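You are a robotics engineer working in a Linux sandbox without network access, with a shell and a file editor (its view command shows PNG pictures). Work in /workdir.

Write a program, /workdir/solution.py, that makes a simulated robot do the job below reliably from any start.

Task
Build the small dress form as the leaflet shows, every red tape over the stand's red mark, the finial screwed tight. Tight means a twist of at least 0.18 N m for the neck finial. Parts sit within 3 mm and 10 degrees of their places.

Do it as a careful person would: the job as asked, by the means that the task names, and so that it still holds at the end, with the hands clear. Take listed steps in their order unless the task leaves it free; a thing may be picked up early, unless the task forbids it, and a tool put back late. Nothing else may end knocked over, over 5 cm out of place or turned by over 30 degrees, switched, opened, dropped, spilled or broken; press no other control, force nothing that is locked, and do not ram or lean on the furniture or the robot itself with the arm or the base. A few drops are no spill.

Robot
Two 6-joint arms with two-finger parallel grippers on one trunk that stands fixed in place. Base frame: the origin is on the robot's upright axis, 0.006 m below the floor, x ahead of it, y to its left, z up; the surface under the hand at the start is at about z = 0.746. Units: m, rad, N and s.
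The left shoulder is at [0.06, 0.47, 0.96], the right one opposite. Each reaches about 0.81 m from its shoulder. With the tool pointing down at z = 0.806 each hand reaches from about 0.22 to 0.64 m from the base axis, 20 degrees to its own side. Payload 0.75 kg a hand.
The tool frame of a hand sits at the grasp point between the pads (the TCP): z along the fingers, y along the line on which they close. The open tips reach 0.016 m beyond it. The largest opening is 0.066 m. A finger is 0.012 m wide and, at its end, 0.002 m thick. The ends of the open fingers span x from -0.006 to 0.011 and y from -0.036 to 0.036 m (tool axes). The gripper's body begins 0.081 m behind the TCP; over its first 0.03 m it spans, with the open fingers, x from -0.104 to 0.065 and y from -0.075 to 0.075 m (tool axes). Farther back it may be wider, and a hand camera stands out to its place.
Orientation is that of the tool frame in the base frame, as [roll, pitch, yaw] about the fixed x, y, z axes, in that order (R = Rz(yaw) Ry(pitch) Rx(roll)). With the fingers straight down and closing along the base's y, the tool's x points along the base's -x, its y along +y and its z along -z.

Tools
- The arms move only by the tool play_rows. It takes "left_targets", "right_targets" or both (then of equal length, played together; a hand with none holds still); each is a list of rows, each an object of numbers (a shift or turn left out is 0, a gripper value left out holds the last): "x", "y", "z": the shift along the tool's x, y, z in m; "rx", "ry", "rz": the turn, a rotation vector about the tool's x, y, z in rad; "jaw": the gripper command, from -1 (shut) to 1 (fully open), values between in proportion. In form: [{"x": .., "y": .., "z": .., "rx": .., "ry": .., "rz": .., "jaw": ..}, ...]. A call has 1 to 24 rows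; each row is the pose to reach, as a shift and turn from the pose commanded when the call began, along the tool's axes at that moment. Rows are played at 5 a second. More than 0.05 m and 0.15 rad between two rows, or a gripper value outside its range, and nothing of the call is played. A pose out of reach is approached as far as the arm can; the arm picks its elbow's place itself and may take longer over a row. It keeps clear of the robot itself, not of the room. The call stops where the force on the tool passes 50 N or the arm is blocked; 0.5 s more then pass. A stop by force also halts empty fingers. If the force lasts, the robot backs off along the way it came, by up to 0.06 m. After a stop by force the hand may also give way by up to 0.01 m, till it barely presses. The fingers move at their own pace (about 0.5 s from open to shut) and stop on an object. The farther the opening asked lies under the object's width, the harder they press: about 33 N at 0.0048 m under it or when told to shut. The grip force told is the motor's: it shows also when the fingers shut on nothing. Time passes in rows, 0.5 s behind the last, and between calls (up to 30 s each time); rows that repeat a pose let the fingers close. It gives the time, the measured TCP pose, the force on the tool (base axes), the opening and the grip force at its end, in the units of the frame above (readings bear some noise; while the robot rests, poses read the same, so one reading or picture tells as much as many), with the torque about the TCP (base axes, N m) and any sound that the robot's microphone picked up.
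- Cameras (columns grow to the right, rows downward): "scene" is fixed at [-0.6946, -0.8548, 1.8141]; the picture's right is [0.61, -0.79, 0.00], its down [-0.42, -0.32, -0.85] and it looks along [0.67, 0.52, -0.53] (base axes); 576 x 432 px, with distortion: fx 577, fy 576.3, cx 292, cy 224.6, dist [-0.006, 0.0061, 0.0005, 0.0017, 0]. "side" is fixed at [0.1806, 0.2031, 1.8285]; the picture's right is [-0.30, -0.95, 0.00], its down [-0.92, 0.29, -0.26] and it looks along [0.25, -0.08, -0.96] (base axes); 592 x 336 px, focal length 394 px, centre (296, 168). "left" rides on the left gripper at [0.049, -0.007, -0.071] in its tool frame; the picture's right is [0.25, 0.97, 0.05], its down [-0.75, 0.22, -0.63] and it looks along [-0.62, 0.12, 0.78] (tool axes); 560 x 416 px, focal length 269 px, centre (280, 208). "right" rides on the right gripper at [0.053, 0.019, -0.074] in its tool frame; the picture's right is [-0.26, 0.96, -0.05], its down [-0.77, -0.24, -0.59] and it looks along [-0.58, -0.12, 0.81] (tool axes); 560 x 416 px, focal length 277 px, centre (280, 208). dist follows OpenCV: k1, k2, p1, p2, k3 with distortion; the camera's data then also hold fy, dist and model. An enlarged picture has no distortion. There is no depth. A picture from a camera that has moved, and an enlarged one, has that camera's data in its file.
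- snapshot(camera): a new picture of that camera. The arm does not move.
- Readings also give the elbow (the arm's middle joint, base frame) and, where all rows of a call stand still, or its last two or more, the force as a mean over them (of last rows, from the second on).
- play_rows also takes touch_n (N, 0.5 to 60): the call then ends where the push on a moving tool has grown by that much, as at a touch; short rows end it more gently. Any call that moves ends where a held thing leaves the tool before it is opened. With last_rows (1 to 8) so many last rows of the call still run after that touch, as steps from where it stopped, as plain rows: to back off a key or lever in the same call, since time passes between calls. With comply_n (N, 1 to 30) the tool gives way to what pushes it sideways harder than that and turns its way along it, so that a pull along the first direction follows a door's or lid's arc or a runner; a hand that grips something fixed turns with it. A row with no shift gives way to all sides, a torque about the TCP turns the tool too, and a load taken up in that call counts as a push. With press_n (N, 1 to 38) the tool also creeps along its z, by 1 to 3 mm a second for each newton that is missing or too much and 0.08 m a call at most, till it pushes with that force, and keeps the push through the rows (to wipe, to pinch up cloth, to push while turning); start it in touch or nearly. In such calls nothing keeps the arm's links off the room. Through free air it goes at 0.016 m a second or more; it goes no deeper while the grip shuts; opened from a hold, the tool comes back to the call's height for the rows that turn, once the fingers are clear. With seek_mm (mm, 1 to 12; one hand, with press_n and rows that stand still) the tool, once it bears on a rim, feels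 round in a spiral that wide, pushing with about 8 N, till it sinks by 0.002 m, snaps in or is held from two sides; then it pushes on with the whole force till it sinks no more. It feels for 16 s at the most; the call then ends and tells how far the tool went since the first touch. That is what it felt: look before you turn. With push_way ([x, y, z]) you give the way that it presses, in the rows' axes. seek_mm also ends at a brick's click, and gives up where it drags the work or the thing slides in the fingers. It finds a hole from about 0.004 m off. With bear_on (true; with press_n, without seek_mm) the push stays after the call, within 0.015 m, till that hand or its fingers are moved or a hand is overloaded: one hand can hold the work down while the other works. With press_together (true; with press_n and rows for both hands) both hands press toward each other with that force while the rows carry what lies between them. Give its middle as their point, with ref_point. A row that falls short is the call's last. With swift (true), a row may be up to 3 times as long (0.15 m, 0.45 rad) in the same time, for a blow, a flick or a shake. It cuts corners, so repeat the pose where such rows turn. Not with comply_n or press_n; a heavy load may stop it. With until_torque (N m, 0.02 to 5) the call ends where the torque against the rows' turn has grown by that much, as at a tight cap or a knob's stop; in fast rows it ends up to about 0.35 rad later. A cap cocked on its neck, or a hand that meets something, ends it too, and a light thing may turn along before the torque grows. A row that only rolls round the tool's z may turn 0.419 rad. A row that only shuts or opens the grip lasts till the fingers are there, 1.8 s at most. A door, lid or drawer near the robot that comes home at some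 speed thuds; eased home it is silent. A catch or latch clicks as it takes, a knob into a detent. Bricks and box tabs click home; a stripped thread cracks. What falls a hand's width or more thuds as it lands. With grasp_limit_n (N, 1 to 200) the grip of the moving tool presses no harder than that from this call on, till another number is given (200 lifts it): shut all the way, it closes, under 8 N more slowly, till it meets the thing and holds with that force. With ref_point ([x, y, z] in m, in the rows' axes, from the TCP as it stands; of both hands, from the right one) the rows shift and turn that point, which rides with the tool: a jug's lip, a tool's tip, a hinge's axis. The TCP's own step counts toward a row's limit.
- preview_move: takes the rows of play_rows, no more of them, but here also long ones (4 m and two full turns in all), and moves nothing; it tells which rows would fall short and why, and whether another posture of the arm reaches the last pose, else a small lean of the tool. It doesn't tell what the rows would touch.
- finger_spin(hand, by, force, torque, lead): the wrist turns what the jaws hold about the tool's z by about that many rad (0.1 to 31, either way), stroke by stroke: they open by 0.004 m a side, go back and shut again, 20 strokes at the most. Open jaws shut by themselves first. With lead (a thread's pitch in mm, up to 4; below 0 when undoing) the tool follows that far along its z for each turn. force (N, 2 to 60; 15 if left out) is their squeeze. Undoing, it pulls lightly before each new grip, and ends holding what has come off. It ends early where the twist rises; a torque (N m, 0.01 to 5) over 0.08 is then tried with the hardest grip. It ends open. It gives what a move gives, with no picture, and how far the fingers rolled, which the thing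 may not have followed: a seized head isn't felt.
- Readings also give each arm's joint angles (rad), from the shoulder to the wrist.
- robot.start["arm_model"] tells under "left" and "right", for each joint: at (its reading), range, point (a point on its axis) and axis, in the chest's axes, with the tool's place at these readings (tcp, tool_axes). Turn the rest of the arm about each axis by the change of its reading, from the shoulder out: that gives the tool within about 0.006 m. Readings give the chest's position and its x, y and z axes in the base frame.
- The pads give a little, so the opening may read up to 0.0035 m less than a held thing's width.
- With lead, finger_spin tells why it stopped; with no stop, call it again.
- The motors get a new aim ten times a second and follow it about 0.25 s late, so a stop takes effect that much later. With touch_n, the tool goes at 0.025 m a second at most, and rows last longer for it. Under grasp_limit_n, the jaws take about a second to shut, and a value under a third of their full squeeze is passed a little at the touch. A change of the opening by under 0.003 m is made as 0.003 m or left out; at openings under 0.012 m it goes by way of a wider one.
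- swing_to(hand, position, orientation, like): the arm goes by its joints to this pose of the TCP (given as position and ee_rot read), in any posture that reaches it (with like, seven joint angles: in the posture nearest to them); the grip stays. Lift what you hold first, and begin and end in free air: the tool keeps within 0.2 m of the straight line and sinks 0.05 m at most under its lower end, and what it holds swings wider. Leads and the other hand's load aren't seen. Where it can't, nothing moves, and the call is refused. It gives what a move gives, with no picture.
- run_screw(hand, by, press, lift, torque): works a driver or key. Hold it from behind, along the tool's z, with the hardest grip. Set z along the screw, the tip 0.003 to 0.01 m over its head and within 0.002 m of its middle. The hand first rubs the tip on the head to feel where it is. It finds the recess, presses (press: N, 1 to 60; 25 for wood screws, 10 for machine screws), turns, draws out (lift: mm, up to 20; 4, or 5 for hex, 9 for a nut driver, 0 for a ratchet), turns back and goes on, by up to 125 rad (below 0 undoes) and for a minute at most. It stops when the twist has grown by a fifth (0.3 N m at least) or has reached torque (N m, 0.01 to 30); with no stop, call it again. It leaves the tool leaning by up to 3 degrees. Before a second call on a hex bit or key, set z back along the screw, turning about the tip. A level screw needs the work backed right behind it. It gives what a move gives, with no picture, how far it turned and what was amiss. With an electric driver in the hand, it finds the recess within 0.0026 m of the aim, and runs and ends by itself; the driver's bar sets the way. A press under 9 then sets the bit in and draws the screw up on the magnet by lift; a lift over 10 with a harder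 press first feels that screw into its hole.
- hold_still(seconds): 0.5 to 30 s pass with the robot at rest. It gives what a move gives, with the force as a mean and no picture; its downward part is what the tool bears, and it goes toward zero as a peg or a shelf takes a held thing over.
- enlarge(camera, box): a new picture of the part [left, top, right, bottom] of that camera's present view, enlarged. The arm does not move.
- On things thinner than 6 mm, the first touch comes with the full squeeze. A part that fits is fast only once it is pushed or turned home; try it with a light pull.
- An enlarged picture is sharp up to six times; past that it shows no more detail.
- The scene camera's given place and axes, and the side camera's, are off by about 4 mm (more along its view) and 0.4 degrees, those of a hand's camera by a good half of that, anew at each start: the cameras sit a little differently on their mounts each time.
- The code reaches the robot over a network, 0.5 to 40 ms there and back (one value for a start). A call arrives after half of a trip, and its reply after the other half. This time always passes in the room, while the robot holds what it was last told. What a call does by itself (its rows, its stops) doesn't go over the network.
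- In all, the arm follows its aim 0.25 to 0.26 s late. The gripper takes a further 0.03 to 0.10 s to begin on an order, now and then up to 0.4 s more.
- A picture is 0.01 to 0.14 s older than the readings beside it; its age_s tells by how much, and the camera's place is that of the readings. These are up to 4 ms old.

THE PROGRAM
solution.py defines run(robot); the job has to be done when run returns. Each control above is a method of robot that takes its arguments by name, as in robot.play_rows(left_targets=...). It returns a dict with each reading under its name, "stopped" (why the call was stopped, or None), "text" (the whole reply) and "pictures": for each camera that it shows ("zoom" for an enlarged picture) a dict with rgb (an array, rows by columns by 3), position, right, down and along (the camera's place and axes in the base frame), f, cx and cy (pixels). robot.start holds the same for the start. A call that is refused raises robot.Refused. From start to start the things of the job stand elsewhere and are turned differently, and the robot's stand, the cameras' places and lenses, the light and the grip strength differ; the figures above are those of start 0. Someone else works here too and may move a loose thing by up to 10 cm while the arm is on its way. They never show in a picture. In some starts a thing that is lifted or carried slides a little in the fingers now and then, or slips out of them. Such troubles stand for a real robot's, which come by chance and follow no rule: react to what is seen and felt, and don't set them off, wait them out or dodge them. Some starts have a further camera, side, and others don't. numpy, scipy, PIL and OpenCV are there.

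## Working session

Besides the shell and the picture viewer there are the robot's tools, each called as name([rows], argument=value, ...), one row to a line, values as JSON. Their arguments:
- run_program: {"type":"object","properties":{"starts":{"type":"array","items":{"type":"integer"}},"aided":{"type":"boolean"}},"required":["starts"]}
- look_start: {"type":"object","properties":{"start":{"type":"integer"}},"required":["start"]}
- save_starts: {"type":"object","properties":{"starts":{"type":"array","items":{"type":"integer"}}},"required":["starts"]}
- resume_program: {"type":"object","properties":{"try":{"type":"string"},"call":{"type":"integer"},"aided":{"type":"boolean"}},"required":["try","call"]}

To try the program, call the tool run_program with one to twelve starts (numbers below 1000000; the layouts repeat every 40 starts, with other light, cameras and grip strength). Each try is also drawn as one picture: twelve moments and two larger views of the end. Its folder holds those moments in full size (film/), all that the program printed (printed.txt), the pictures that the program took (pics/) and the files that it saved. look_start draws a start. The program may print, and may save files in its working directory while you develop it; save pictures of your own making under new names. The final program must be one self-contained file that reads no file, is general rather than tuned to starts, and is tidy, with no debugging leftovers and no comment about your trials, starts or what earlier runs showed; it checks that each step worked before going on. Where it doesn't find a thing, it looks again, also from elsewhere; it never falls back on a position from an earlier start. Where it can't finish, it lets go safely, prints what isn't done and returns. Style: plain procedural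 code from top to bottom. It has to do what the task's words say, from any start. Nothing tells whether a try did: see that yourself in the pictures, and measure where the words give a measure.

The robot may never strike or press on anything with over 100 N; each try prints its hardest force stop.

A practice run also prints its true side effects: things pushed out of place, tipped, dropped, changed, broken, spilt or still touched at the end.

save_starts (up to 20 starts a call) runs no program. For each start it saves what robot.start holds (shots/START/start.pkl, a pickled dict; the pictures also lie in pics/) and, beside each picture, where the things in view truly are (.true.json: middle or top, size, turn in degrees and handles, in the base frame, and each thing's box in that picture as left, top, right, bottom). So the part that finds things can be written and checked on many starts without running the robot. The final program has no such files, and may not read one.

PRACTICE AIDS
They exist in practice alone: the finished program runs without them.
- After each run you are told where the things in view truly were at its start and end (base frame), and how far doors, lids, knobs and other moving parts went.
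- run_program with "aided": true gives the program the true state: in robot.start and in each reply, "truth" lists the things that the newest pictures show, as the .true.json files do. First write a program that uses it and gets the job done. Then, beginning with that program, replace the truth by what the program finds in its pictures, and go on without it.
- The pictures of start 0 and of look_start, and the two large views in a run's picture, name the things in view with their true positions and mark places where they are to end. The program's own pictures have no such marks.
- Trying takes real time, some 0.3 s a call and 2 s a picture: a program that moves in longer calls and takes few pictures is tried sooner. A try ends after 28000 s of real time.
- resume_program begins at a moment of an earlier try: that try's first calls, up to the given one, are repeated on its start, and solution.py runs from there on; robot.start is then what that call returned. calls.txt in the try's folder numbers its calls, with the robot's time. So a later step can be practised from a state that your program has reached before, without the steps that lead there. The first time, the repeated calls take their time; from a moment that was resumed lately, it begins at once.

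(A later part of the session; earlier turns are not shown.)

```bash
cd /workdir; cat src/55_map.py src/60_move.py
```

```text
# ---------------------------------------------------------------- what is in the way

def cell_centres():
    return MAP_CORNER + CELL * np.indices(MAP_CELLS[:2]).transpose(1, 2, 0)


def sample_map(grid, points):
    return ndimage.map_coordinates(grid, np.moveaxis((points[..., :2] - MAP_CORNER) / CELL, -1, 0), order=1, mode="nearest")


def shows(view, mask, points):
    uv, depth = project(view, points)
    return (depth > 0.02) & inside(view, uv) & lookup(mask, uv)


def table_axes(bare):
    """Unit vectors toward the table's back and along it, from the run of its borders."""
    smooth = ndimage.gaussian_filter(ndimage.binary_fill_holes(bare).astype(float), 3)
    slope = (ndimage.sobel(smooth, 0) + 1j * ndimage.sobel(smooth, 1)) * (cell_centres()[..., 0] > DECK_FRONT + 0.08)
    angles = np.radians(np.arange(-45, 45))
    angle = max(angles, key=lambda a: (abs(slope) * np.exp(12 * (np.cos(4 * (np.angle(slope) - a)) - 1))).sum())
    return rot_z(angle)[:2, :2].T


def build_map(job):
    """Takes for free only the space through which a camera has seen a bare top, and keeps the distance to the rest."""
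    z, xy = job["model"][TABLE], cell_centres()
    views = [dict(view, T=camera_pose(job, view["hand"], view["q"])) for view in job["views"]]
    ground = np.dstack([xy, np.full(xy.shape[:2], z)])
    bare = np.any([shows(view, view["bare"], ground) for view in views], 0)
    for name, T in job["places"].items():
        for x, y, radius, _ in posts(job, name, T):
            bare |= norm(xy - [x, y]) < radius + 0.012
    labels, _ = ndimage.label(ndimage.binary_opening(ndimage.binary_closing(bare, np.ones((3, 3))), iterations=2))
    bare = labels == 1 + np.bincount(labels.ravel())[1:].argmax()
    back, along = table_axes(bare)
    depth, width = xy @ back, xy @ along
    before, behind = depth < depth[bare].min() + 0.025, depth > depth[bare].max() + 0.01
    beside = ~before & ~behind & (width < width[bare].min() + 0.02) & (width > width[bare].min() - 0.4)
    clear = bare | before
    for view in views:
        zone = (sample_map(beside * 1.0, on_level(view, pixel_grid(view), z)) > 0.5) & ~view["hidden"] & (view["rgb"][..., 1] > 80)
        if zone.sum() > 8000:
            view["bare"] = view["bare"] | like_tint(view, common_tints(tint(view)[zone & ~view["bare"]])[0]) & zone
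            clear |= shows(view, view["bare"], ground) & beside
    clear = ndimage.binary_closing(clear, np.ones((3, 3))) | (xy[..., 0] < DECK_FRONT + 0.03)
    heights = CELL * np.arange(MAP_CELLS[2])
    solid = ~clear[..., None] & (heights < TALLEST_THING)
    cells = np.argwhere(solid)
    points = np.r_[MAP_CORNER, z] + CELL * cells
    solid[tuple(cells[np.any([shows(view, view["bare"], points) for view in views], 0)].T)] = False
    labels, _ = ndimage.label(solid)
    solid &= np.isin(labels, labels[..., 0])
    solid |= behind[..., None] | (xy[..., :1] < DECK_FRONT) & (z + heights < DECK_TOP)
    for hand in HANDS:
        solid |= (norm(xy - SHOULDER[hand][:2]) < 0.065)[..., None] & (z + heights < SHOULDER[hand][2] + 0.03)
    job["room"] = (ndimage.distance_transform_edt(~solid) - ndimage.distance_transform_edt(solid) - 0.5 + solid) * CELL
    job["table"] = ndimage.distance_transform_edt(bare & (xy[..., 0] > DECK_FRONT)) * CELL


def part_balls(job, name):
    """Balls that cover a part, in its own frame."""
    mesh = MESH[name]
    across = mesh["rows"][:, 2:].max()
    spread = max(mesh["radius"] - across, 0)
    balls = [(x, 0, z * mesh["height"], across + 0.002) for x in {-spread, spread} for z in (0.25, 0.75)]
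    return np.array(balls) * job["model"][SCALE]


def seat(job, name):
    return raised(job["places"]["stand"], SEAT[name] * job["model"][SCALE])


def standing(job):
    """The poses of the things on the table and on the rod."""
    return {**job["places"], **{name: seat(job, name) for name in job["mounted"] if "stand" in job["places"]}}


def posts(job, name, T):
    """Upright cylinders (x, y, radius, top) that cover a thing."""
    top = carry(T, MESH[name]["V"][:, ::9] * job["model"][SCALE])[..., 2].max()
    if name == "stand":
        return {(*T[:2, 3], MESH[name]["radius"] * job["model"][SCALE], T[2, 3] + 0.01), (*T[:2, 3], 0.006, top)}
    return {(*carry(T, ball[:3])[:2].round(4), ball[3] - 0.002, top) for ball in part_balls(job, name)}


def arm_balls(job, hand, q, jaws, load=None):
    """Centres and radii of balls that cover the arm, with its load (a part's name and its pose in the tool) last."""
    T, elbow, wrist, _ = links(hand, q + job["model"][OFFSETS[hand]])
    finger = FINGER_BALLS + [0, jaws / 2, 0, 0]
    balls = np.r_[HAND_BALLS, finger, finger * [1, -1, 1, 1]]
    if load:
        held = part_balls(job, load[0])
        balls = np.r_[balls, np.c_[carry(load[1], held[:, :3]), held[:, 3]]]
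    steps = np.linspace(0.15, 1, 7)[:, None]
    centres = np.concatenate([wrist[..., None, :] * (1 - steps) + elbow[..., None, :] * steps,
                              balls[:, :3] @ np.swapaxes(T[..., :3, :3], -1, -2) + T[..., None, :3, 3]], -2)
    return carry(foot_error(job, hand), centres), np.r_[np.full(len(steps), LINK_RADIUS), balls[:, 3]]


def post_gaps(centres, cylinders):
    gap = np.full(centres.shape[:-1], np.inf)
    for x, y, radius, top in cylinders:
        out, above = np.hypot(centres[..., 0] - x, centres[..., 1] - y) - radius, centres[..., 2] - top
        gap = np.minimum(gap, np.where((out > 0) & (above > 0), np.hypot(out, above), np.maximum(out, above)))
    return gap


def gaps(job, centres, skip=()):
    """Distance from each point to the nearest thing, the table's top left aside."""
    cylinders = [post for name, T in standing(job).items() if name not in skip for post in posts(job, name, T)]
    cylinders += [(*at[:2], 0.13, job["model"][TABLE] + 1.1 * MESH[name]["height"]) for name, at in job["lost"].items()]
    cells = np.moveaxis((centres - np.r_[MAP_CORNER, job["model"][TABLE]]) / CELL, -1, 0)
    return np.minimum(ndimage.map_coordinates(job["room"], cells, order=1, mode="nearest"), post_gaps(centres, cylinders))


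def ball_gaps(job, hand, q, jaws, skip):
    """How far each of the arm's balls keeps from the table and the things, and their radii."""
    centres, radii = arm_balls(job, hand, q, jaws)
    return np.minimum(gaps(job, centres, skip), centres[..., 2] - job["model"][TABLE]) - radii, radii


def slack(job, hand, q):
    """How far the arm, with what it holds, would keep from things and the other arm, for joint angles of any leading shape."""
    centres, radii = arm_balls(job, hand, q, opening(job, hand), job["held"][hand])
    others, sizes = arm_balls(job, OTHER[hand], joints(job, OTHER[hand]), opening(job, OTHER[hand]))
    apart = (norm(centres[..., None, :] - others) - sizes).min(-1)
    return (np.min([gaps(job, centres), centres[..., 2] - job["model"][TABLE], apart], 0) - radii).min(-1)


# ---------------------------------------------------------------- moving

def steps_between(A, B, shift, turn):
    twist = twist_between(A, B)
    count = int(max(norm(twist[:3]) / shift, norm(twist[3:]) / turn)) + 1
    return [nudged(A, twist * (k + 1) / count) for k in range(count)]


def lose(job, name, near):
    """Notes that a thing has to be searched for round a point, and breaks the present step off."""
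    job["places"].pop(name, None)
    job["mounted"] = [other for other in job["mounted"] if other != name]
    job["lost"][name] = near
    raise Setback(f"the {name} is not where it should be")


def play(job, hand, aims, jaws=None, **options):
    """Plays the aims as rows. False where the robot stopped short of them."""
    poses = [job["aim"][hand]]
    for aim in aims:
        poses += steps_between(poses[-1], aim, 0.048, 0.145)
    jaw = {} if jaws is None else {"jaw": float(np.clip(2 * jaws / FULL_OPENING - 1, -1, 1))}
    for part in np.array_split(poses[1:], (len(poses) + 22) // 24):
        rows = [dict(zip(("x", "y", "z", "rx", "ry", "rz"), twist_between(np.eye(4), step).tolist()), **jaw)
                for step in inverse(job["aim"][hand]) @ part]
        reply = job["readings"] = job["robot"].play_rows(**{hand + "_targets": rows}, **options)
        short = reply["stopped"] or any("out of reach" in key for key in reply)
        job["aim"][hand] = read_pose(reply, hand) if short else part[-1]
        if job["held"][hand] and opening(job, hand) < 0.011:
            (name, _), job["held"][hand] = job["held"][hand], None
            lose(job, name, tool_pose(job, hand)[:3, 3])
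        if short:
            return False
    return True


def follow(job, hand, path, free=True, **options):
    """Leads the joints along a path. In free air, what they miss at its end trims the next move."""
    aims, last = [], joints(job, hand)
    for q in path:
        T, elbow, wrist, _ = links(hand, q)
        reach = ((T[:3, 3] + elbow + wrist) / 3 - SHOULDER[hand])[:2] @ unit((wrist - SHOULDER[hand])[:2])
        way = job["way"][hand] = np.clip(job["way"][hand] + (q - last) / 0.0015, -1, 1)
        aims.append(forward(hand, q + job["trim"][hand] + np.array([1, reach]) @ (SAG + FRICTION * way)))
        last = q
    if not play(job, hand, aims + aims[-1:], **options):
        return False
    if free:
        job["trim"][hand] = np.clip(0.9 * job["trim"][hand] + 0.6 * (last - joints(job, hand)), -0.03, 0.03)
    return True


def go_straight(job, hand, T, step=0.012, **options):
    poses = np.array(steps_between(tool_pose(job, hand), T, step, 8 * step))
    return follow(job, hand, joints_for(job, hand, poses), **options)


def settle(job, hand, T, tolerance):
    """Creeps up on a pose close by till the readings agree with it."""
    for _ in range(8):
        miss = twist_between(tool_pose(job, hand), T)
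        if norm(miss * [1, 1, 0.6, 0.04, 0.04, 0.04]) < tolerance:
            return True
        if not follow(job, hand, [joints_for(job, hand, T)]):
            return False
    return norm(miss[:3]) < 3 * tolerance


def set_jaws(job, hand, width):
    play(job, hand, [job["aim"][hand]], jaws=width)


def joint_line(a, b, step):
    return np.linspace(a, b, int(norm((b - a) * LEVERS) / step) + 2)[1:]


def find_way(job, hand, goal):
    """Corners of a short way to the goal that keeps off everything, or None. Ways are checked only when they are the shortest."""
    ends = np.array([joints(job, hand), goal])
    tools = forward(hand, ends)
    stops = [backward(hand, raised(backed(tools, back), up)) for back in (0, 0.06, 0.14) for up in (0.03, 0.1, 0.2, 0.3)]
    spread = job["random"].normal(0, [0.5, 0.5, 0.4, 0.4, 0.4, 0.4], (100, 6)) - [0, 0.4, 0, 0, 0, 0]
    rolled = [np.c_[pair[:, :5], ends[::-1, 5]] for pair in stops[2::2]]
    stops = np.concatenate(stops + rolled + [[HOME], np.linspace(*ends, 100) + spread])
    stops = np.r_[ends, stops[(joint_room(stops) > 0) & (slack(job, hand, stops) > 0.01)]]
    cost = norm((stops[:, None] - stops) * LEVERS) + 0.02
    at_ends, checked = slack(job, hand, ends) - 0.004, set()
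    while True:
        length, before = dijkstra(cost, indices=1, return_predecessors=True)
        if np.isinf(length[0]):
            return None
        way = [0]
        while way[-1] != 1:
            way.append(before[way[-1]])
        for a, b in sorted(set(zip(way, way[1:])) - checked):
            line = joint_line(stops[a], stops[b], 0.01)
            needed = np.minimum(0.025, (at_ends + 0.15 * norm((line[:, None] - ends) * LEVERS)).min(1))
            if (slack(job, hand, line) < needed).any():
                cost[a, b] = cost[b, a] = np.inf
                break
            checked.add((a, b))
        else:
            return stops[way]


def go(job, hand, goal):
    """Takes the arm to these joint angles, round whatever is in the way."""
    for _ in range(3):
        way = find_way(job, hand, goal)
        if way is not None:
            return follow(job, hand, np.concatenate([joint_line(a, b, 0.024) for a, b in zip(way, way[1:])]))
    return False


def park(job, hand):
    """Folds the arm at its own side, with its camera on the table. The closing swing makes its aim known exactly."""
    if not go(job, hand, HOME) and not go(job, hand, HOME):
        raise Setback(f"the {hand} arm cannot fold away")
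    aim = job["aim"][hand]
    job["readings"] = job["robot"].swing_to(hand=hand, position=aim[:3, 3].tolist(), like=np.insert(HOME, 2, 0).tolist(),
                                            orientation=Rotation.from_matrix(aim[:3, :3]).as_euler("xyz").tolist())


def use(job, hand):
    """Gives the work space to this hand."""
    if norm((joints(job, OTHER[hand]) - HOME) * LEVERS) > 0.05:
        park(job, OTHER[hand])


def travel(job, hand, T):
    use(job, hand)
    if not go(job, hand, joints_for(job, hand, T)):
        raise Setback(f"the {hand} hand finds no free way")


def rise(job, hand):
    """Lifts the hand straight up above everything, leaning it outward where the arm needs that."""
    T = tool_pose(job, hand)
    outward = unit(np.cross(T[:3, 3] - SHOULDER[hand], UP))
    goals = np.array([nudged(T, np.r_[UP * (SURVEY_HEIGHT - 0.02 - T[2, 3]), outward * lean]) for lean in np.arange(0, 0.8, 0.05)])
    go_straight(job, hand, goals[np.argmax(joint_room(joints_for(job, hand, goals)) > 0)], 0.02, free=False, jaws=FULL_OPENING)
```

```bash
cd /workdir; cat src/65_look.py
```

```text
# ---------------------------------------------------------------- looking

def picture_pose(picture):
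    axes = np.c_[picture["right"], picture["down"], picture["along"]]
    return pose(Rotation.from_matrix(axes).as_matrix(), picture["position"])


def view_of(job, hand, picture, q):
    """The picture as seen from where the hand is at joint angles q, with a mask of what the fingers hide."""
    view = dict(rgb=picture["rgb"].astype(np.float32), f=picture["f"], c=np.array([picture["cx"], picture["cy"]]) - 0.5,
                hand=hand, q=q, T=camera_pose(job, hand, q), stacked=False)
    return dict(view, hidden=finger_mask(view, true_pose(job, hand, q), opening(job, hand)))


def blank_view(job, hand):
    """The camera's present field of view, without a new picture."""
    return view_of(job, hand, job["lens"][hand], joints(job, hand))


def look(job, hand, at=None, reach=0.0):
    """A new picture by the hand's camera; with `at`, enlarged on what lies within `reach` of that point."""
    if at is None:
        picture = job["robot"].snapshot(camera=hand)["pictures"][hand]
    else:
        whole = blank_view(job, hand)
        (uv, depth), size = project(whole, at), np.array(whole["rgb"].shape[1::-1])
        half = size * np.clip(reach * whole["f"] / max(depth, 0.02) / size[1], 0.085, 0.49)
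        uv = np.clip(uv, half, size - 1 - half)
        picture = job["robot"].enlarge(camera=hand, box=np.r_[uv - half, uv + half].astype(int).tolist())["pictures"]["zoom"]
    return view_of(job, hand, picture, backward(hand, picture_pose(picture) @ inverse(job["mount"][hand])))


def screened(job, view, name, T):
    """The view with a mask of all that may hide a thing at T: nearer things, held parts, the robot, and the rod through it."""
    eye = view["T"][:3, 3]
    things = [(other, P) for other, P in standing(job).items() if other != name and norm(P[:3, 3] - eye) < norm(T[:3, 3] - eye)]
    things += [(job["held"][hand][0], held_pose(job, hand)) for hand in HANDS if job["held"][hand]]
    mask = np.uint8((on_level(view, pixel_grid(view), DECK_TOP)[..., 0] < DECK_FRONT) & (eye[2] > DECK_TOP))
    for other, P in things:
        mask |= silhouette(view, other, P, job["model"][SCALE])
    hand = OTHER[view["hand"]]
    centres, radii = arm_balls(job, hand, joints(job, hand), opening(job, hand))
    if name in job["mounted"]:
        rod = np.arange(MESH[name]["height"] * job["model"][SCALE], rod_above(job, name), 0.003)[:, None] * UP
        centres, radii = np.r_[centres, carry(T, rod)], np.r_[radii, np.full(len(rod), 0.0055)]
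    for uv, depth, radius in zip(*project(view, centres), radii):
        if depth > 0.05:
            cv2.circle(mask, uv.astype(int).tolist(), int(1.2 * radius * view["f"] / depth), 1, -1)
    return dict(view, hidden=view["hidden"] | (cv2.dilate(mask, np.ones((7, 7), np.uint8)) > 0), stacked=name in job["mounted"])


def best_fit(job, view, guesses, radius, share):
    """The guess (name, pose) that fits best within `radius` of its place, if it fits well and that share of it shows."""
    scale = job["model"][SCALE]
    zooms = (0.96, 1, 1.04) if job["calibrated"] else np.exp(np.arange(-3, 4) * 0.05)
    fits = [fit_shape(view, name, T, scale, LOOSE_FIT, 2.5) for _, name, T in search_shapes(view, guesses, scale, radius, zooms)[:5]]
    fit = max(filter(None, fits), key=lambda fit: fit["score"], default=None)
    return fit if fit and fit["score"] > (0.78 if fit["name"] == "finial" else 0.66) and fit["share"] > share else None


def ways_round(job, name, T):
    """The poses in which the part has nearly the same outline, and how much speaks for each."""
    poses = spun(T, circle(LOOK_ALIKES[name]))
    return poses, np.interp(yaw_of(poses), circle(144), job["votes"][name], period=2 * np.pi)


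def way_round_known(job, name):
    votes = ways_round(job, name, job["places"][name])[1]
    return votes[0] > 0.3 or (votes[1:] < -0.25).all()


def note(job, view, fit):
    """Takes in a fit of a thing that stands on the table: which way its red mark faces, its place, and the sighting."""
    name, known = fit["name"], job["places"].get(fit["name"])
    if known is None or job["calibrated"] and norm(known[:2, 3] - fit["T"][:2, 3]) > 0.007:
        job["moves"][name] += 1
        job["votes"][name] = np.zeros(144)
    for T in spun(fit["T"], circle(LOOK_ALIKES[name])):
        _, uv, normals, kinds = expected_edges(view, name, T, fit["scale"])
        mark = np.isin(kinds, (TAPE, DIAMOND)) & visible(view, uv)
        if mark.sum() >= (12 if name == "stand" else 5):
            vote = find_edges(view, uv[mark], normals[mark], kinds[mark], max(3, 4 * view["px_per_mm"]))[1].mean() - 0.4
            job["votes"][name] += vote * (abs(wrap(circle(144) - yaw_of(T))) <= min(0.3, np.pi / LOOK_ALIKES[name]))
    poses, votes = ways_round(job, name, fit["T"])
    if votes.max() > votes[0]:
        fit = fit_shape(view, name, poses[votes.argmax()], fit["scale"], LOOSE_FIT, 4) or fit
    job["sightings"].append(dict(sighting_from(view, fit), spot=(name, job["moves"][name])))
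    if job["calibrated"]:
        calibrate(job)
    job["places"][name] = on_table(job, sighted_pose(job, job["sightings"][-1]))
    job["lost"].pop(name, None)


def on_table(job, T):
    return pose(rot_z(yaw_of(T)), np.r_[T[:2, 3], job["model"][TABLE]])


def scan(job, hand, names):
    """Looks closely at each patch in the camera's view that may be one of these things."""
    view = look(job, hand)
    if not job["calibrated"]:
        job["tint"][hand] = table_tint([v for v in job["views"] if v["hand"] == hand] + [view], job["model"][TABLE])
    view["bare"] = like_tint(view, job["tint"][hand])
    job["views"].append(view)
    for blob in blobs(view, job["tint"][hand], job["model"][TABLE]):
        radius, foot = blob["radius"], np.r_[blob["place"][:2], job["model"][TABLE]]
        guesses = [(name, pose(rot_z(yaw), foot)) for name in names for yaw in circle(24)[:SEARCH_TURNS[name]]
                   if (radius < 0.025 if MESH[name]["radius"] < 0.02 else radius > 0.017)]
        if guesses and all(norm(T[:2, 3] - foot[:2]) > 0.025 for name, T in job["places"].items() if name not in names):
            close = look(job, hand, blob["place"], 0.085 if blob["shade"] < 0.9 and radius > 0.022 else 0.058 if radius > 0.02 else 0.04)
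            fit = best_fit(job, close, guesses, 0.012 + 0.6 * radius, 0.65)
            if fit:
                note(job, close, fit)


def look_for(job, hand, name, T, share=0.45):
    """Looks from where the hand is for a thing near the pose T. Gives the view, and the fit if there is one."""
    view = look(job, hand, carry(T, UP * min(MESH[name]["height"] / 2, 0.02)), 0.018 + 1.1 * MESH[name]["radius"])
    view = screened(job, view, name, T)
    turns = circle(1 if name == "stand" else LOOK_ALIKES[name])
    return view, best_fit(job, view, [(name, P) for P in spun(T, turns)], 0.012, share)


def is_missing(job, view, name, T):
    """Whether the view shows the thing's place plainly, and hardly a trace of the thing."""
    fit = fit_shape(view, name, T, job["model"][SCALE], CLOSE_FIT, 3)
    return bool(fit and fit["share"] > 0.6 and fit["score"] < 0.5)


def confirm(job, hand, name):
    """Measures a thing's place anew from where the hand is. False if it isn't there, None if the place is hidden."""
    view, fit = look_for(job, hand, name, job["places"][name])
    if fit:
        note(job, view, fit)
        return True
    return False if is_missing(job, view, name, job["places"][name]) else None


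def go_and_see(job, target, hands=HANDS, facing=np.zeros(3), skip=()):
    """Takes a hand to a new clear view of the target, from the side `facing` if it can. Gives the hand, or None."""
    rng, options = job["random"], []
    for hand in hands:
        R = pointing(rng.uniform(-np.pi, np.pi, 3000), rng.uniform(0.8, 2.8, 3000), rng.normal(0, 0.8, 3000))
        clear = rng.choice([(-0.7, -0.45, 1), (0.7, -0.45, 1)] if job["held"][hand] else [(0, -0.3, 1)], 3000)
        ray = np.einsum("nij,nj->ni", R @ job["mount"][hand][:3, :3], unit(clear))
        eye = target - ray * rng.uniform(0.32 if job["held"][hand] else 0.18, 0.45, (3000, 1))
        q = joints_for(job, hand, pose(R, eye - R @ job["mount"][hand][:3, 3]))
        q, eye, ray = (a[(joint_room(q) > 0.03) & (ray[:, 2] < -0.45)] for a in (q, eye, ray))
        blocked = gaps(job, target + (eye - target)[:, None] * np.linspace(0.2, 1, 15)[:, None], skip).min(1) < 0.015
        stale = sum(np.exp(-norm(eye - before) / 0.12) for before in job["viewpoints"][-4:])
        cost = 0.3 * norm((q - joints(job, hand)) * LEVERS) + 3 * norm(eye - target) - 2 * ray @ -facing + abs(ray[:, 2] + 0.8) + blocked + 2 * stale
        free = slack(job, hand, q) > 0.035
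        options += [(c, hand, a, e) for c, a, e in zip(cost[free], q[free], eye[free])]
    for _, hand, q, eye in sorted(options, key=lambda option: option[0])[:5]:
        use(job, hand)
        if go(job, hand, q):
            job["viewpoints"].append(eye)
            return hand
    return None


def find(job, name):
    """Searches the table for a thing: round the place where it was last, then wherever it was looked at least."""
    near = job["lost"].get(name)
    taken = job["mounted"] + [held[0] for held in job["held"].values() if held]
    cells = cell_centres()[ndimage.binary_dilation(ndimage.binary_fill_holes(job["table"] > 0), iterations=2)]
    cells = np.c_[cells, np.full(len(cells), job["model"][TABLE] + 0.015)]
    interest = 1 + 3.0 * (gaps(job, cells) < 0) if near is None else 0.03 + np.exp(-(norm(cells[:, :2] - near[:2]) / 0.12) ** 2)
    for _ in range(16):
        targets = job["random"].choice(cells, 150)
        covered = np.exp(-(norm(targets[:, None] - cells) / 0.1) ** 2)
        best = (covered @ interest).argmax()
        interest = interest * (1 - 0.75 * covered[best])
        hand = go_and_see(job, targets[best])
        if hand:
            scan(job, hand, [other for other in THINGS if other not in job["places"] and other not in taken])
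        if name in job["places"]:
            return
    raise RuntimeError(f"the {name} cannot be found")


def make_sure_of(job, name):
    """Looks at a thing from further sides till it is clear where its red mark is."""
    for attempt in range(8):
        if way_round_known(job, name):
            return
        poses, votes = ways_round(job, name, job["places"][name])
        facing = -poses[np.argsort(-votes)[attempt % 2]][:3, 1]
        hand = go_and_see(job, poses[0][:3, 3] + 0.015 * UP, facing=facing, skip=(name,))
        if hand and confirm(job, hand, name) is False and attempt % 3 == 2:
            lose(job, name, poses[0][:3, 3])
    raise Setback(f"the red mark of the {name} cannot be seen")


def measure_stand(job, hand):
    """Measures the stand's place with this hand's camera, till two views agree on it."""
    before, seen = job["places"]["stand"][:3, 3], []
    job["moves"]["stand"] += 1
    for attempt in range(7):
        if go_and_see(job, before + 0.015 * UP, [hand], skip=["stand"]) and confirm(job, hand, "stand"):
            seen += [job["places"]["stand"][:3, 3]] * bool(job["sightings"][-1]["score"] > 0.8)
        if len(seen) > 1 and norm(seen[-1] - seen[:-1]).min() < 0.0015 or attempt > 2 and not seen:
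            break
    if not seen:
        lose(job, "stand", before)
    job["places"]["stand"] = pose(job["places"]["stand"][:3, :3], np.median(seen, 0))
    job["measured"] = hand


def stand_has_moved(job, hand):
    """Whether the other hand's camera misses the stand at its place."""
    T = job["places"]["stand"]
    view, fit = look_for(job, OTHER[hand], "stand", T)
    return norm(np.cross(fit["T"][:3, 3] - T[:3, 3], unit(T[:3, 3] - view["T"][:3, 3]))) > 0.009 if fit else is_missing(job, view, "stand", T)


def is_seated(job, hand, name):
    """Whether the part is seen on its seat: from where the hand is, or else from elsewhere."""
    T = seat(job, name)
    for attempt in range(4):
        if attempt == 0 or go_and_see(job, T[:3, 3] + 0.015 * UP, [hand], skip=THINGS):
            fit = look_for(job, hand, name, T)[1]
            if fit and norm((fit["T"][:3, 3] - T[:3, 3]) / [0.01, 0.01, 0.0035]) < 1:
                return True
    return False


def survey(job):
    """Looks the table over with both hands, calibrates the arms on what they see, and maps what is in the way."""
    for hand in HANDS:
        for x, y, heading, dip in SURVEY:
            T = pose(pointing(np.radians(heading) * SIDE[hand], np.radians(dip)), [x, y * SIDE[hand], SURVEY_HEIGHT])
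            if go(job, hand, backward(hand, T)):
                scan(job, hand, THINGS)
        park(job, hand)
    if len(job["sightings"]) < 6:
        raise RuntimeError("the parts cannot be made out")
    calibrate(job)
    job["calibrated"], job["places"] = True, {}
    job["sightings"] = [s for s in job["sightings"] if s["misfit"] < 8]
    for sighting in sorted(job["sightings"], key=lambda s: s["score"] - 0.05 * s["misfit"]):
        job["places"][sighting["name"]] = on_table(job, sighted_pose(job, sighting))
    build_map(job)
    for name in THINGS:
        if name not in job["places"]:
            find(job, name)
            build_map(job)
```

```bash
cd /workdir; cat src/70_plan.py
```

```text
# ---------------------------------------------------------------- choosing hands and grips

def no_room(job, why):
    """Breaks the step off, and makes do with less clearance from now on."""
    job["clearance"] *= 0.55
    raise Setback(why)


def grips(job, name, skew=0.0, rise=0.0):
    """Tool poses, in the part's frame, that take it across its narrow side with the fingertips clear of its foot."""
    height, points, found = GRIP_HEIGHT[name] + rise, MESH[name]["V"] * job["model"][SCALE], [np.zeros((0, 4, 4))]
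    reach_down = 0.016 * np.sin(GRIP_DIPS) + 0.0085 * abs(np.cos(GRIP_DIPS)) + 0.004
    back = np.where(np.sin(GRIP_DIPS) > 0.8, np.maximum(reach_down - height, 0) / np.sin(GRIP_DIPS), 0.01 if rise else 0.005)
    z = np.maximum(height, reach_down - back * np.sin(GRIP_DIPS))
    for heading in circle(LOOK_ALIKES[name]) + skew:
        closing, R = rot_z(heading)[:, 1], pointing(heading, GRIP_DIPS)
        across = points[points[..., 2] > height - 0.021] @ closing
        if np.ptp(across) < FULL_OPENING - 0.005:
            found.append(backed(pose(R, closing * (across.max() + across.min()) / 2 + z[:, None] * UP - PAD_MIDDLE * R[..., 0]), back))
    return np.concatenate(found)


def all_grips(job, name):
    """The grips, with those for tight corners that are askew or high up, and what speaks against each."""
    skews = GRIP_SKEWS[:1 if name in ROUND else 9 if name == "neck" else None]
    rises = [0.0] + [MESH[name]["height"] * job["model"][SCALE] - 0.006 - GRIP_HEIGHT[name]] * (name in ORDER[:4])
    kinds = [(grips(job, name, skew, rise), abs(skew) * (1 if name == "neck" else 3) + 1.5 * (rise > 0)) for rise in rises for skew in skews]
    return np.concatenate([grip for grip, _ in kinds]), np.concatenate([np.full(len(grip), cost) for grip, cost in kinds])


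def jaws_for(name):
    return 0.052 if name in ROUND + ("neck", "stand") else FULL_OPENING


def effort(job, hand, name, tools, skip=()):
    """How awkward it is to pass through a list of tool poses (each of any leading shape); infinite if it can't be done."""
    q = joints_for(job, hand, np.stack(tools, -3))
    room = joint_room(q).min(-1)
    possible = (room > 0.04 * (job["clearance"] - 1)) & (abs(np.diff(q, axis=-2)).max((-1, -2)) < 0.8)
    cost = np.full(room.shape, np.inf)
    if possible.any():
        gap, radii = ball_gaps(job, hand, q[possible], jaws_for(name), skip={name, *skip} - {"stand"})
        ease = gap / (0.0015 + 0.25 * radii)
        crowded = np.where(ease.min((-1, -2)) > job["clearance"], 0.1 * np.exp(1 - np.maximum(ease, 0)).sum(-1).max(-1), np.inf)
        cost[possible] = np.exp(-room[possible] / 0.1) + crowded
    return cost


def spins(name, places):
    """The poses that amount to the same for this part, along a new axis."""
    return spun(places[..., None, :, :], circle(24 if name in ROUND else 1))


def table_effort(job, hand, name, places, grip):
    """The effort to take or leave the part at places on the table, for each of its spins and each grip."""
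    T = spins(name, places)[..., None, :, :] @ grip
    return effort(job, hand, name, [backed(T, APPROACH), backed(T, APPROACH / 2), T, raised(T, LIFT)])


def rod_above(job, name):
    """The length of rod that stands above the part's seat."""
    return (MESH["stand"]["height"] - SEAT[name]) * job["model"][SCALE]


def rod_effort(job, hand, name, grip):
    """The effort to bring the part down the rod and let it go, for each of its spins and each grip."""
    T = spins(name, seat(job, name))[:, None] @ grip
    way = [raised(T, height) for height in np.linspace(rod_above(job, name) + HOVER, 0, 6)]
    cost = effort(job, hand, name, way + [backed(T, APPROACH / 2)] + [backed(T, APPROACH)] * (name not in ORDER[-2:]))
    return np.where((grip[:, 2, 2] < -0.995) | (name != "finial"), cost, np.inf)


def reaches(spots):
    """The level distance of spots from either shoulder."""
    return np.array([norm((spots - SHOULDER[hand])[..., :2]) for hand in HANDS])


def table_spots(job, margin):
    spots = cell_centres()[job["table"] > margin]
    return np.c_[spots, np.full(len(spots), job["model"][TABLE])]


def stopovers(job, name):
    """Free places where the part can be set down for a new grip, and the least effort from each to its seat."""
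    radius, rng, grip = MESH[name]["radius"] * job["model"][SCALE], job["random"], grips(job, name)
    spots = table_spots(job, radius + 0.025)
    reach = reaches(spots)
    free = np.minimum(gaps(job, spots + 0.008 * UP, (name,)), post_gaps(spots, job["kept_free"]))
    good = (free > radius + 0.015) & (reach.min(0) < 0.68) & (reach.min(0) > 0.25)
    spots = spots[good][np.argsort(reach.max(0)[good] + rng.uniform(0, 4, good.sum()))[:40]]
    places = pose(rot_z(circle(1 if name in ROUND else 12) + rng.uniform(0, 1, (len(spots), 1))), spots[:, None]).reshape(-1, 4, 4)
    at_place = np.hstack([table_effort(job, hand, name, places, grip).min(1) for hand in HANDS])
    from_grip = np.hstack([rod_effort(job, hand, name, grip).min(0) for hand in HANDS])
    for _ in range(3):
        from_place = NEW_GRIP + (at_place + from_grip).min(1)
        from_grip = np.minimum(from_grip, (at_place + from_place[:, None]).min(0, initial=np.inf))
    crowded = np.exp((radius - gaps(job, places[:, :3, 3], (name,))) / 0.05)
    return places, np.minimum(from_place, 4) / 2 + 3 * crowded if job["kept_free"] else from_place


def choose_grip(job, name):
    """The hand and tool pose with which the part gets most easily to its seat, or out of the space to be kept free."""
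    grip, drawback = all_grips(job, name)
    taking = np.array([table_effort(job, hand, name, job["places"][name], grip) for hand in HANDS]) + drawback
    taking += job["random"].uniform(0, 0.2, taking.shape) * job["setbacks"]
    cost = taking + np.array([rod_effort(job, hand, name, grip).min(0, keepdims=True) for hand in HANDS])
    if job["kept_free"]:
        cost[:] = np.inf
    if cost.min() > taking.min() + NEW_GRIP:
        places, onward = stopovers(job, name)
        for h, k in np.argwhere(taking.min(1) < np.sort(taking.min(1), None)[:17][-1]):
            leaving = table_effort(job, HANDS[h], name, places, grip[k:k + 1]).min((1, 2))
            cost[h, :, k] = np.minimum(cost[h, :, k], taking[h, :, k] + (leaving + onward).min(initial=np.inf))
    h, spin, k = np.unravel_index(cost.argmin(), cost.shape)
    return (HANDS[h], spins(name, job["places"][name])[spin] @ grip[k]) if np.isfinite(cost.min()) else None


def choose_stopover(job, hand):
    """Where to set the held part down for a new grip. One that has slid in the fingers may have to land aslant."""
    name, held = job["held"][hand]
    places, onward = (np.concatenate(pair) for pair in zip(stopovers(job, name), stopovers(job, name)))
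    for slant in (0, 0.08, -0.08, 0.16, -0.16, 0.25, -0.25, 0.35, -0.35):
        grip = raised(inverse(held) @ pose(rot_y(slant), np.zeros(3)), abs(slant) * MESH[name]["radius"])
        cost = table_effort(job, hand, name, places, grip[None])[..., 0] + np.minimum(onward, 10)[:, None]
        if np.isfinite(cost).any():
            return spins(name, places)[np.unravel_index(cost.argmin(), cost.shape)] @ grip @ held
    return no_room(job, f"there is no room to set the {name} down")


def choose_press(job, hand, middle):
    """The tool pose that sets the fingertips on the foot of a stand with this middle; None if they cannot get there."""
    dips = np.radians([[41], [139]])
    R = pointing(circle(48) + np.pi * (dips > np.pi / 2), dips).reshape(-1, 3, 3)
    tips = np.r_[middle[:2], job["model"][TABLE] + 0.017] - unit(R[..., 2] * [1, 1, 0]) * 0.042 * job["model"][SCALE]
    T = pose(R, tips - R @ FINGER[0].mean(0))
    loose = dict(job, places={name: P for name, P in job["places"].items() if name != "stand"})
    cost = effort(loose, hand, "stand", [backed(T, APPROACH), backed(T, APPROACH / 2), T])
    cost += np.exp(-joint_room(joints_for(job, hand, raised(T, -0.02))) / 0.1)
    return T[cost.argmin()] if np.isfinite(cost.min()) else None


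# ---------------------------------------------------------------- choosing a place for the stand

def at_turn_of(job, name, stand):
    """The job as it would be at this part's turn with the stand at this pose, the other loose parts left aside."""
    return dict(job, places={"stand": stand}, mounted=list(ORDER[:ORDER.index(name)]))


def mounting_effort(job, stand, names):
    return sum(min(rod_effort(at_turn_of(job, name, stand), hand, name, grips(job, name)).min() for hand in HANDS) ** 2 for name in names)


def can_take(job, name, place):
    return any(np.isfinite(table_effort(job, hand, name, place, grip)).any()
               for grip in (grips(job, name), all_grips(job, name)[0]) for hand in HANDS)


def shut_in(job, stand):
    """The parts that could not be taken with the stand at this pose."""
    return {name for name, T in job["places"].items() if name != "stand" and not can_take(at_turn_of(job, name, stand), name, T)}


def stand_is_handy(job):
    """Whether both hands reach the stand, all parts can be put on it, and it bars the way to none."""
    stand = job["places"]["stand"]
    return (reaches(stand[:3, 3]).max() < 0.755 and not shut_in(job, stand)
            and all(mounting_effort(job, stand, [name]) < 0.8 for name in ORDER[len(job["mounted"]):]))


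def in_the_way(job, centres, radii):
    """The loose parts that these balls would touch."""
    return {name for name, T in job["places"].items() if name != "stand" and (post_gaps(centres, posts(job, name, T)) - radii).min() < 0.012}


def best_hold(job, way):
    """For the stand's poses along a slide: the effort, hand, hold low on the rod, and swept balls of the easiest way to do it."""
    height = SEAT[ORDER[len(job["mounted"])]] * job["model"][SCALE] + 0.022
    holds = backed(pose(pointing(circle(4)[:, None], GRIP_DIPS), height * UP), 0.005).reshape(-1, 4, 4)
    tools, options = list(way[:, None] @ holds), [(np.inf,)]
    for hand in HANDS:
        q = joints_for(job, hand, np.array([backed(tools[0], APPROACH)] + tools + [backed(tools[-1], APPROACH)]))
        cost = effort(dict(job, places={}), hand, "stand", tools)
        for k in (0, -1) if np.isfinite(cost).any() else ():
            cost += effort(dict(job, places={"stand": way[k]}), hand, "stand", [backed(tools[k], d) for d in (APPROACH, APPROACH / 2, 0)]) / 2
        for k in np.flatnonzero(np.isfinite(cost)):
            balls = arm_balls(job, hand, q[:, k], jaws_for("stand"))
            options.append((cost[k] + NEW_GRIP * len(in_the_way(job, *balls)), hand, holds[k], balls))
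    return min(options, key=lambda option: option[0])


def choose_slide(job):
    """A short slide after which all parts can be put on the stand: hand, hold, goal, the space it needs and the parts in that."""
    stand, radius = job["places"]["stand"], MESH["stand"]["radius"] * job["model"][SCALE]
    spots = np.r_[[stand[:3, 3]], job["random"].permutation(table_spots(job, radius + 0.015))]
    (near, far), options = np.sort(reaches(spots), 0), []
    longest = 0.1 + 1.5 * max(near[0] - 0.48, far[0] - 0.76, 0)
    for spot in spots[(near < 0.53) & (far < 0.735) & (norm(spots - stand[:3, 3]) < longest)][:90]:
        line = np.linspace(stand[:3, 3], spot, 9)[1:]
        if (gaps(job, line + 0.008 * UP, THINGS) > radius + np.linspace(0, 0.02, 8)).all():
            cost = 4 * norm(spot - stand[:3, 3]) + NEW_GRIP * len(in_the_way(job, line, radius))
            cost += 3 * mounting_effort(job, pose(stand[:3, :3], spot), ["finial"])
            for turn in np.radians(np.arange(-84, 85, 12)):
                # The fingers can only turn the heavy foot while it slides.
                stuck = max(abs(turn) - 6 * norm(spot - stand[:3, 3]), 0)
                options.append((cost + 0.5 * abs(turn) + 10 * stuck, np.r_[spot - stand[:3, 3], 0, 0, turn]))
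    movable, plans = {name for name in ORDER if name in job["places"] and can_take(job, name, job["places"][name])}, []
    for cost, twist in sorted(options, key=lambda option: option[0]):
        if len(plans) > 20 or cost >= min([np.inf] + [plan[0] for plan in plans]):
            break
        way = np.array([nudged(stand, share * twist) for share in np.linspace(0, 1, 9)])
        cost += 3 * mounting_effort(job, way[-1], ["hip"])
        holding, *hold = best_hold(job, way) if np.isfinite(cost) else (np.inf,)
        if hold:
            hand, hold, (centres, radii) = hold
            hindered = shut_in(job, way[-1])
            cost += holding + NEW_GRIP * len(hindered) + mounting_effort(job, way[-1], ORDER[len(job["mounted"]):-1])
            hindered |= in_the_way(job, centres, radii) | in_the_way(job, way[1:, :3, 3], radius)
            space = [(*T[:2, 3], radius + 0.04, 1.0) for T in way]
            space += [(*c[:2], r, 1.0) for step in centres for c, r in zip(step, radii) if c[2] - r < stand[2, 3] + 0.06]
            plans += [(cost, hand, hold, way[-1], space, hindered)] * bool(np.isfinite(cost) and hindered <= movable)
    if not plans:
        no_room(job, "no place can be found for the stand")
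    return min(plans, key=lambda plan: plan[0])[1:]
```

```bash
cd /workdir; cat src/80_do.py
```

```text
# ---------------------------------------------------------------- handling the parts

def see_in_hand(job, hand, name, T):
    """Where a part that should be at T, between the fingers, is seen to be; None if it isn't there."""
    view = look(job, hand, carry(T, UP * MESH[name]["height"] / 2), 0.015 + 1.2 * MESH[name]["radius"])
    scale, tool = job["model"][SCALE], tool_pose(job, hand)
    view.update(hidden=np.zeros_like(view["hidden"]), fingers=(tool, opening(job, hand)))
    fits = [(0.03, fit_shape(view, name, T, scale, STILL_FIT, 0.7)), (0, fit_shape(view, name, T, scale, CLOSE_FIT, 3))]
    if not any(fit and fit["score"] > 0.9 for _, fit in fits):
        swings = tool @ pose(rot_y(np.linspace(-0.48, 0.48, 13)), np.zeros(3)) @ inverse(tool)
        guesses = [(name, swing @ spun(T, turn)) for swing in swings for turn in (-0.12, 0, 0.12)]
        starts = search_shapes(view, guesses, scale, 0.01, np.exp(np.arange(-3, 4) * 0.04))[:5]
        fits += [(-0.04, fit_shape(view, name, P, scale, CLOSE_FIT, 2)) for _, _, P in starts]
    fits = [(fit["score"] + bonus, fit["T"]) for bonus, fit in fits if fit and fit["score"] > 0.5]
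    return max(fits, key=lambda fit: fit[0], default=(0, None))[1]


def check_grip(job, hand):
    """Measures how the part sits in the fingers now."""
    name = job["held"][hand][0]
    T = see_in_hand(job, hand, name, held_pose(job, hand))
    if T is not None:
        job["held"][hand] = (name, inverse(tool_pose(job, hand)) @ T)


def back_off(job, hand, distance=APPROACH):
    go_straight(job, hand, backed(tool_pose(job, hand), distance), free=False)
    set_jaws(job, hand, FULL_OPENING)


def reach_in(job, hand, name, tool):
    """Brings the open fingers round a thing, along their own direction. False if they don't get there."""
    go_straight(job, hand, backed(tool, 0.05), jaws=jaws_for(name))
    settle(job, hand, backed(tool, 0.05), 0.0012)
    return go_straight(job, hand, tool, 0.008) and settle(job, hand, tool, 0.0012)


def take(job, hand, name, tool):
    """Goes to the part, looks once more from close by, grips it and lifts it."""
    grip = inverse(job["places"][name]) @ tool
    travel(job, hand, backed(tool, APPROACH))
    if confirm(job, hand, name) is False:
        lose(job, name, tool[:3, 3])
    tool, planned = job["places"][name] @ grip, tool
    if norm(twist_between(planned, tool) * [1, 1, 1, 0.04, 0.04, 0.04]) > 0.012 or not way_round_known(job, name):
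        raise Setback(f"the {name} has been moved")
    T = see_in_hand(job, hand, name, job["places"][name]) if reach_in(job, hand, name, tool) else None
    if T is None:
        back_off(job, hand)
        lose(job, name, tool[:3, 3])
    job["held"][hand] = (name, inverse(tool_pose(job, hand)) @ T)
    del job["places"][name]
    set_jaws(job, hand, 0)
    go_straight(job, hand, raised(tool, LIFT))
    check_grip(job, hand)


def release(job, hand, name):
    """Stops pushing and opens the fingers."""
    go_straight(job, hand, tool_pose(job, hand), free=False)
    job["held"][hand] = None
    set_jaws(job, hand, jaws_for(name))


def note_move(job, name, T):
    """Takes in that the robot has put a thing at T."""
    job["places"][name] = on_table(job, T)
    job["moves"][name] += 1
    job["votes"][name] = 0.5 * (abs(wrap(circle(144) - yaw_of(T))) < 0.5)


def set_down(job, hand):
    """Stands the held part on a free spot of the table."""
    name, place = job["held"][hand][0], choose_stopover(job, hand)
    travel(job, hand, tool_for(job, hand, raised(place, LIFT)))
    check_grip(job, hand)
    go_straight(job, hand, tool_for(job, hand, raised(place, 0.01)))
    go_straight(job, hand, tool_for(job, hand, raised(place, -0.003)), 0.003, free=False)
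    T = held_pose(job, hand)
    release(job, hand, name)
    note_move(job, name, T)
    back_off(job, hand)
    if confirm(job, hand, name) is False:
        lose(job, name, T[:3, 3])


def clear_space(job, space, names):
    """Puts these parts somewhere outside the space, which is given as upright cylinders."""
    job["kept_free"] = space
    for name in sorted(names):
        choice = choose_grip(job, name)
        if choice is None:
            no_room(job, f"the {name} cannot be put aside")
        take(job, choice[0], name, choice[1])
        set_down(job, choice[0])
    job["kept_free"] = []


def pick_up(job, name):
    """Takes the part whose turn it is; where there is no room for that, puts its nearest neighbour aside."""
    choice, place = choose_grip(job, name), job["places"][name]
    if choice is None:
        others = sorted(set(job["places"]) - {name, "stand"}, key=lambda other: norm(job["places"][other][:3, 3] - place[:3, 3]))
        for other in others:
            if choose_grip(dict(job, places={n: T for n, T in job["places"].items() if n != other}), name):
                return clear_space(job, [(*job["places"][n][:2, 3], 0.1, 1.0) for n in (name, other, "stand")], [other])
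        no_room(job, f"the {name} cannot be brought to the rod")
    hand, tool = choice
    if job["measured"] != hand and np.isfinite(rod_effort(job, hand, name, (inverse(place) @ tool)[None]).min()):
        measure_stand(job, hand)
    return take(job, hand, name, tool)


def slide_stand(job):
    """Slides the stand, held low on its rod and eased off the table, to where the hands can reach all of the rod."""
    hand, hold, goal, space, hindering = choose_slide(job)
    clear_space(job, space, hindering)
    measure_stand(job, hand)
    approach_stand(job, hand, backed(hold, APPROACH))
    if not reach_in(job, hand, "stand", job["places"]["stand"] @ hold):
        back_off(job, hand)
        raise Setback("the fingers don't get round the rod")
    set_jaws(job, hand, 0)
    job["measured"] = None
    if opening(job, hand) < 0.003:
        raise Setback("the fingers have missed the rod")
    poses = [job["places"]["stand"]] * 3 + steps_between(job["places"]["stand"], goal, 0.005, 0.04) + [goal] * 2
    way = joints_for(job, hand, raised(np.array(poses), 0.01) @ hold)
    follow(job, hand, way, free=False)
    follow(job, hand, np.linspace(way[-1], way[-1] + np.clip(way[-1] - joints(job, hand), -0.02, 0.02), 4), free=False)
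    go_straight(job, hand, raised(goal, -0.002) @ hold, 0.003, free=False)
    T = tool_pose(job, hand) @ inverse(hold)
    release(job, hand, "stand")
    note_move(job, "stand", T)
    back_off(job, hand)
    measure_stand(job, hand)


# ---------------------------------------------------------------- putting the parts on the rod

def approach_stand(job, hand, offset):
    """Takes the tool to a pose given in the stand's frame, and checks that the stand is still there."""
    before = job["places"]["stand"]
    travel(job, hand, before @ offset)
    if stand_has_moved(job, hand):
        job["lost"]["stand"] = before[:3, 3]
        measure_stand(job, hand)
        if norm(job["places"]["stand"][:3, 3] - before[:3, 3]) > 0.005:
            raise Setback("the stand has been moved")
        travel(job, hand, job["places"]["stand"] @ offset)


def hover_over_rod(job, hand):
    """Brings the held part over the rod's tip. Gives the pose in which it is to be seated."""
    name, held = job["held"][hand]
    if job["measured"] != hand:
        measure_stand(job, hand)
    goals = spins(name, seat(job, name))
    cost = rod_effort(job, hand, name, inverse(held)[None])[:, 0]
    if name == "finial":
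        cost += abs(joints_for(job, hand, tool_for(job, hand, goals))[:, 5] - SIDE[hand] * STROKE / 2)
    if np.isinf(cost.min()):
        raise Setback(f"the {name} cannot be put on in this grip")
    on_stand = inverse(job["places"]["stand"]) @ goals[cost.argmin()]
    approach_stand(job, hand, tool_for(job, hand, raised(on_stand, rod_above(job, name) + HOVER)))
    check_grip(job, hand)
    if np.isinf(rod_effort(job, hand, name, inverse(job["held"][hand][1])[None])[cost.argmin(), 0]):
        raise Setback(f"the {name} has slid too far in the fingers")
    neck = look_for(job, hand, "neck", seat(job, "neck"), 0.25)[1] if name == "finial" else None
    error = carry(neck["T"] - seat(job, "neck"), UP * MESH["neck"]["height"]) if neck else 0
    return shifted(job["places"]["stand"] @ on_stand, error)


def lower(job, hand, goal, height, step):
    """Aims the held part at a height over its goal. Gives the height to which it gets."""
    go_straight(job, hand, tool_for(job, hand, raised(goal, height)), step, free=False)
    return held_pose(job, hand)[2, 3] - goal[2, 3]


def withdraw(job, hand, goal, why):
    """Lifts the held part off the rod again and breaks the step off. Every other time it is set down for a new grip."""
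    lower(job, hand, goal, rod_above(job, job["held"][hand][0]) + HOVER, 0.006)
    if job["setbacks"] % 2:
        set_down(job, hand)
    raise Setback(why)


def enter_tip(job, hand, goal):
    """Dips the held part round the expected place of the rod's tip till it sinks on. Gives the goal that goes with that."""
    name, heights = job["held"][hand][0], []
    top = rod_above(job, name)
    for height in (0.014, 0.008):
        go_straight(job, hand, tool_for(job, hand, raised(goal, top + height)), 0.005)
    job["measured"] = None
    for aim in shifted(goal, PECKS * (0.55 if name == "finial" else 1)):
        check_grip(job, hand)
        settle(job, hand, tool_for(job, hand, raised(aim, top + 0.004)), 0.0009)
        heights.append(lower(job, hand, aim, top - 0.008, 0.0015))
        if heights[-1] < top - 0.0024 or name == "finial" and heights[-1] < max(heights) - 0.0014:
            return aim
        lower(job, hand, aim, top + 0.005, 0.003)
    return withdraw(job, hand, goal, "the rod's tip is not found")


def enter_square(job, hand, goal):
    """Works the held block on from the rod's round tip to its square, shifting and turning it a little while it sticks."""
    top = rod_above(job, job["held"][hand][0])
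    for aim in spun(shifted(goal, 0.5 * np.r_[PECKS[:1], PECKS[:6]]), np.array([0, 0, 0.1, -0.1, 0.2, -0.2, 0])):
        settle(job, hand, tool_for(job, hand, raised(aim, top - 0.006)), 0.0018)
        if lower(job, hand, aim, top - 0.026, 0.002) < top - 0.018:
            return aim
        lower(job, hand, aim, top - 0.006, 0.003)
        check_grip(job, hand)
    return withdraw(job, hand, goal, "the rod's square is not found")


def thread_on(job, hand):
    """Brings the held block down the rod onto its seat and lets it go."""
    name = job["held"][hand][0]
    goal = enter_square(job, hand, enter_tip(job, hand, hover_over_rod(job, hand)))
    for height in np.arange(rod_above(job, name) - 0.045, 0, -0.04):
        if lower(job, hand, goal, height, 0.006) > height + 0.01:
            withdraw(job, hand, goal, f"the {name} sticks on the rod")
    if abs(lower(job, hand, goal, -0.007, 0.004)) > 0.0025:
        check_grip(job, hand)
        if abs(lower(job, hand, goal, -0.009, 0.004)) > 0.004:
            withdraw(job, hand, goal, f"the {name} does not come to rest on its seat")
    release(job, hand, name)
    back_off(job, hand, APPROACH / 2 if name == "neck" else APPROACH)
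    job["mounted"].append(name)
    if not is_seated(job, hand, name):
        lose(job, name, goal[:3, 3])


def regrip_finial(job, hand, finial):
    """Turns the open hand back and shuts it on the finial's middle again. Gives the finial's pose."""
    grip = raised(grips(job, "finial")[np.argmax(np.sin(GRIP_DIPS))], 0.0015)
    back = STROKE / 2 - SIDE[hand] * joints(job, hand)[5]
    finial = pose(rot_z(yaw_of(tool_pose(job, hand) @ inverse(grip)) + back), finial[:3, 3])
    follow(job, hand, joints_for(job, hand, spun(finial, np.linspace(-back, 0, 22)) @ grip))
    fit = look_for(job, hand, "finial", finial)[1]
    if fit:
        finial = shifted(finial, carry(fit["T"] - finial, 0.015 * UP))
    settle(job, hand, finial @ grip, 0.0011)
    set_jaws(job, hand, 0)
    if opening(job, hand) < 0.018:
        back_off(job, hand, APPROACH / 2)
        lose(job, "finial", finial[:3, 3])
    return finial


def turn_finial(job, hand, finial, step, free):
    """Turns the gripped finial clockwise by one stroke, in small steps where it resists. Gives the twists felt beyond `free`."""
    grip, angle, felt = inverse(finial) @ tool_pose(job, hand), 0.0, np.zeros(2)
    while angle < STROKE and felt[-3:].mean() < TIGHT and (felt > 0.5 * TIGHT).sum() < 12:
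        last, angle = angle, min(angle + (step if felt[-1] < 0.045 and felt[-2] < 0.08 else 0.05), STROKE)
        way = raised(spun(finial, -np.linspace(last, angle, int((angle - last) / 0.14) + 2)[1:]), -0.003) @ grip
        if not follow(job, hand, joints_for(job, hand, way), free=False, until_torque=1.2 * TIGHT):
            return np.r_[felt[2:], 1.2 * TIGHT]
        felt = np.r_[felt, job["readings"][hand + "_torque"][2] - free]
    return felt[2:]


def hold_stand(job, hand, middle):
    """Presses the stand's foot onto the table with the shut fingertips, so that it cannot turn. False if they don't get there."""
    T = choose_press(job, hand, middle)
    if T is None or not go(job, hand, joints_for(job, hand, backed(raised(T, 0.01), APPROACH))):
        return False
    go_straight(job, hand, raised(T, 0.01), jaws=0)
    settle(job, hand, raised(T, 0.01), 0.002)
    for depth in np.arange(0.004, 0.035, 0.005):
        if not follow(job, hand, [joints_for(job, hand, raised(T, -depth))], free=False) or job["readings"][hand + "_ft_force"][2] > 13:
            break
    return True


def screw_on(job, hand):
    """Sets the held finial on the stud and turns it till it is tight. Where the pads slip, a little less twist will do."""
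    goal = enter_tip(job, hand, hover_over_rod(job, hand))
    job["mounted"].append("finial")
    finial, running, stiff_strokes, holding = pose(goal[:3, :3], held_pose(job, hand)[:3, 3]), [0.035] * 3, 0, False
    for _ in range(32):
        free, far = np.median(running), finial[2, 3] > goal[2, 3] + 0.0022
        felt = turn_finial(job, hand, finial, 0.05 if stiff_strokes else STROKE if far else 0.2, free)
        most = np.convolve(felt, np.ones(3) / 3).max()
        running += list(free + felt[felt < 0.07 + 0.05 * far])
        tight = most >= TIGHT - 0.01 * np.clip(stiff_strokes - 1, 0, 5)
        stiff_strokes += most > 0.08
        release(job, hand, "finial")
        if tight or stiff_strokes > 8:
            break
        if stiff_strokes and not holding:
            holding = hold_stand(job, OTHER[hand], finial[:3, 3])
        finial = regrip_finial(job, hand, finial)
    else:
        release(job, hand, "finial")
    back_off(job, hand, APPROACH / 2)
    if holding:
        go_straight(job, OTHER[hand], raised(tool_pose(job, OTHER[hand]), 0.012), 0.004, free=False)
        back_off(job, OTHER[hand])
    if not tight or not is_seated(job, hand, "finial"):
        raise RuntimeError("the finial is not screwed down tight")
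```

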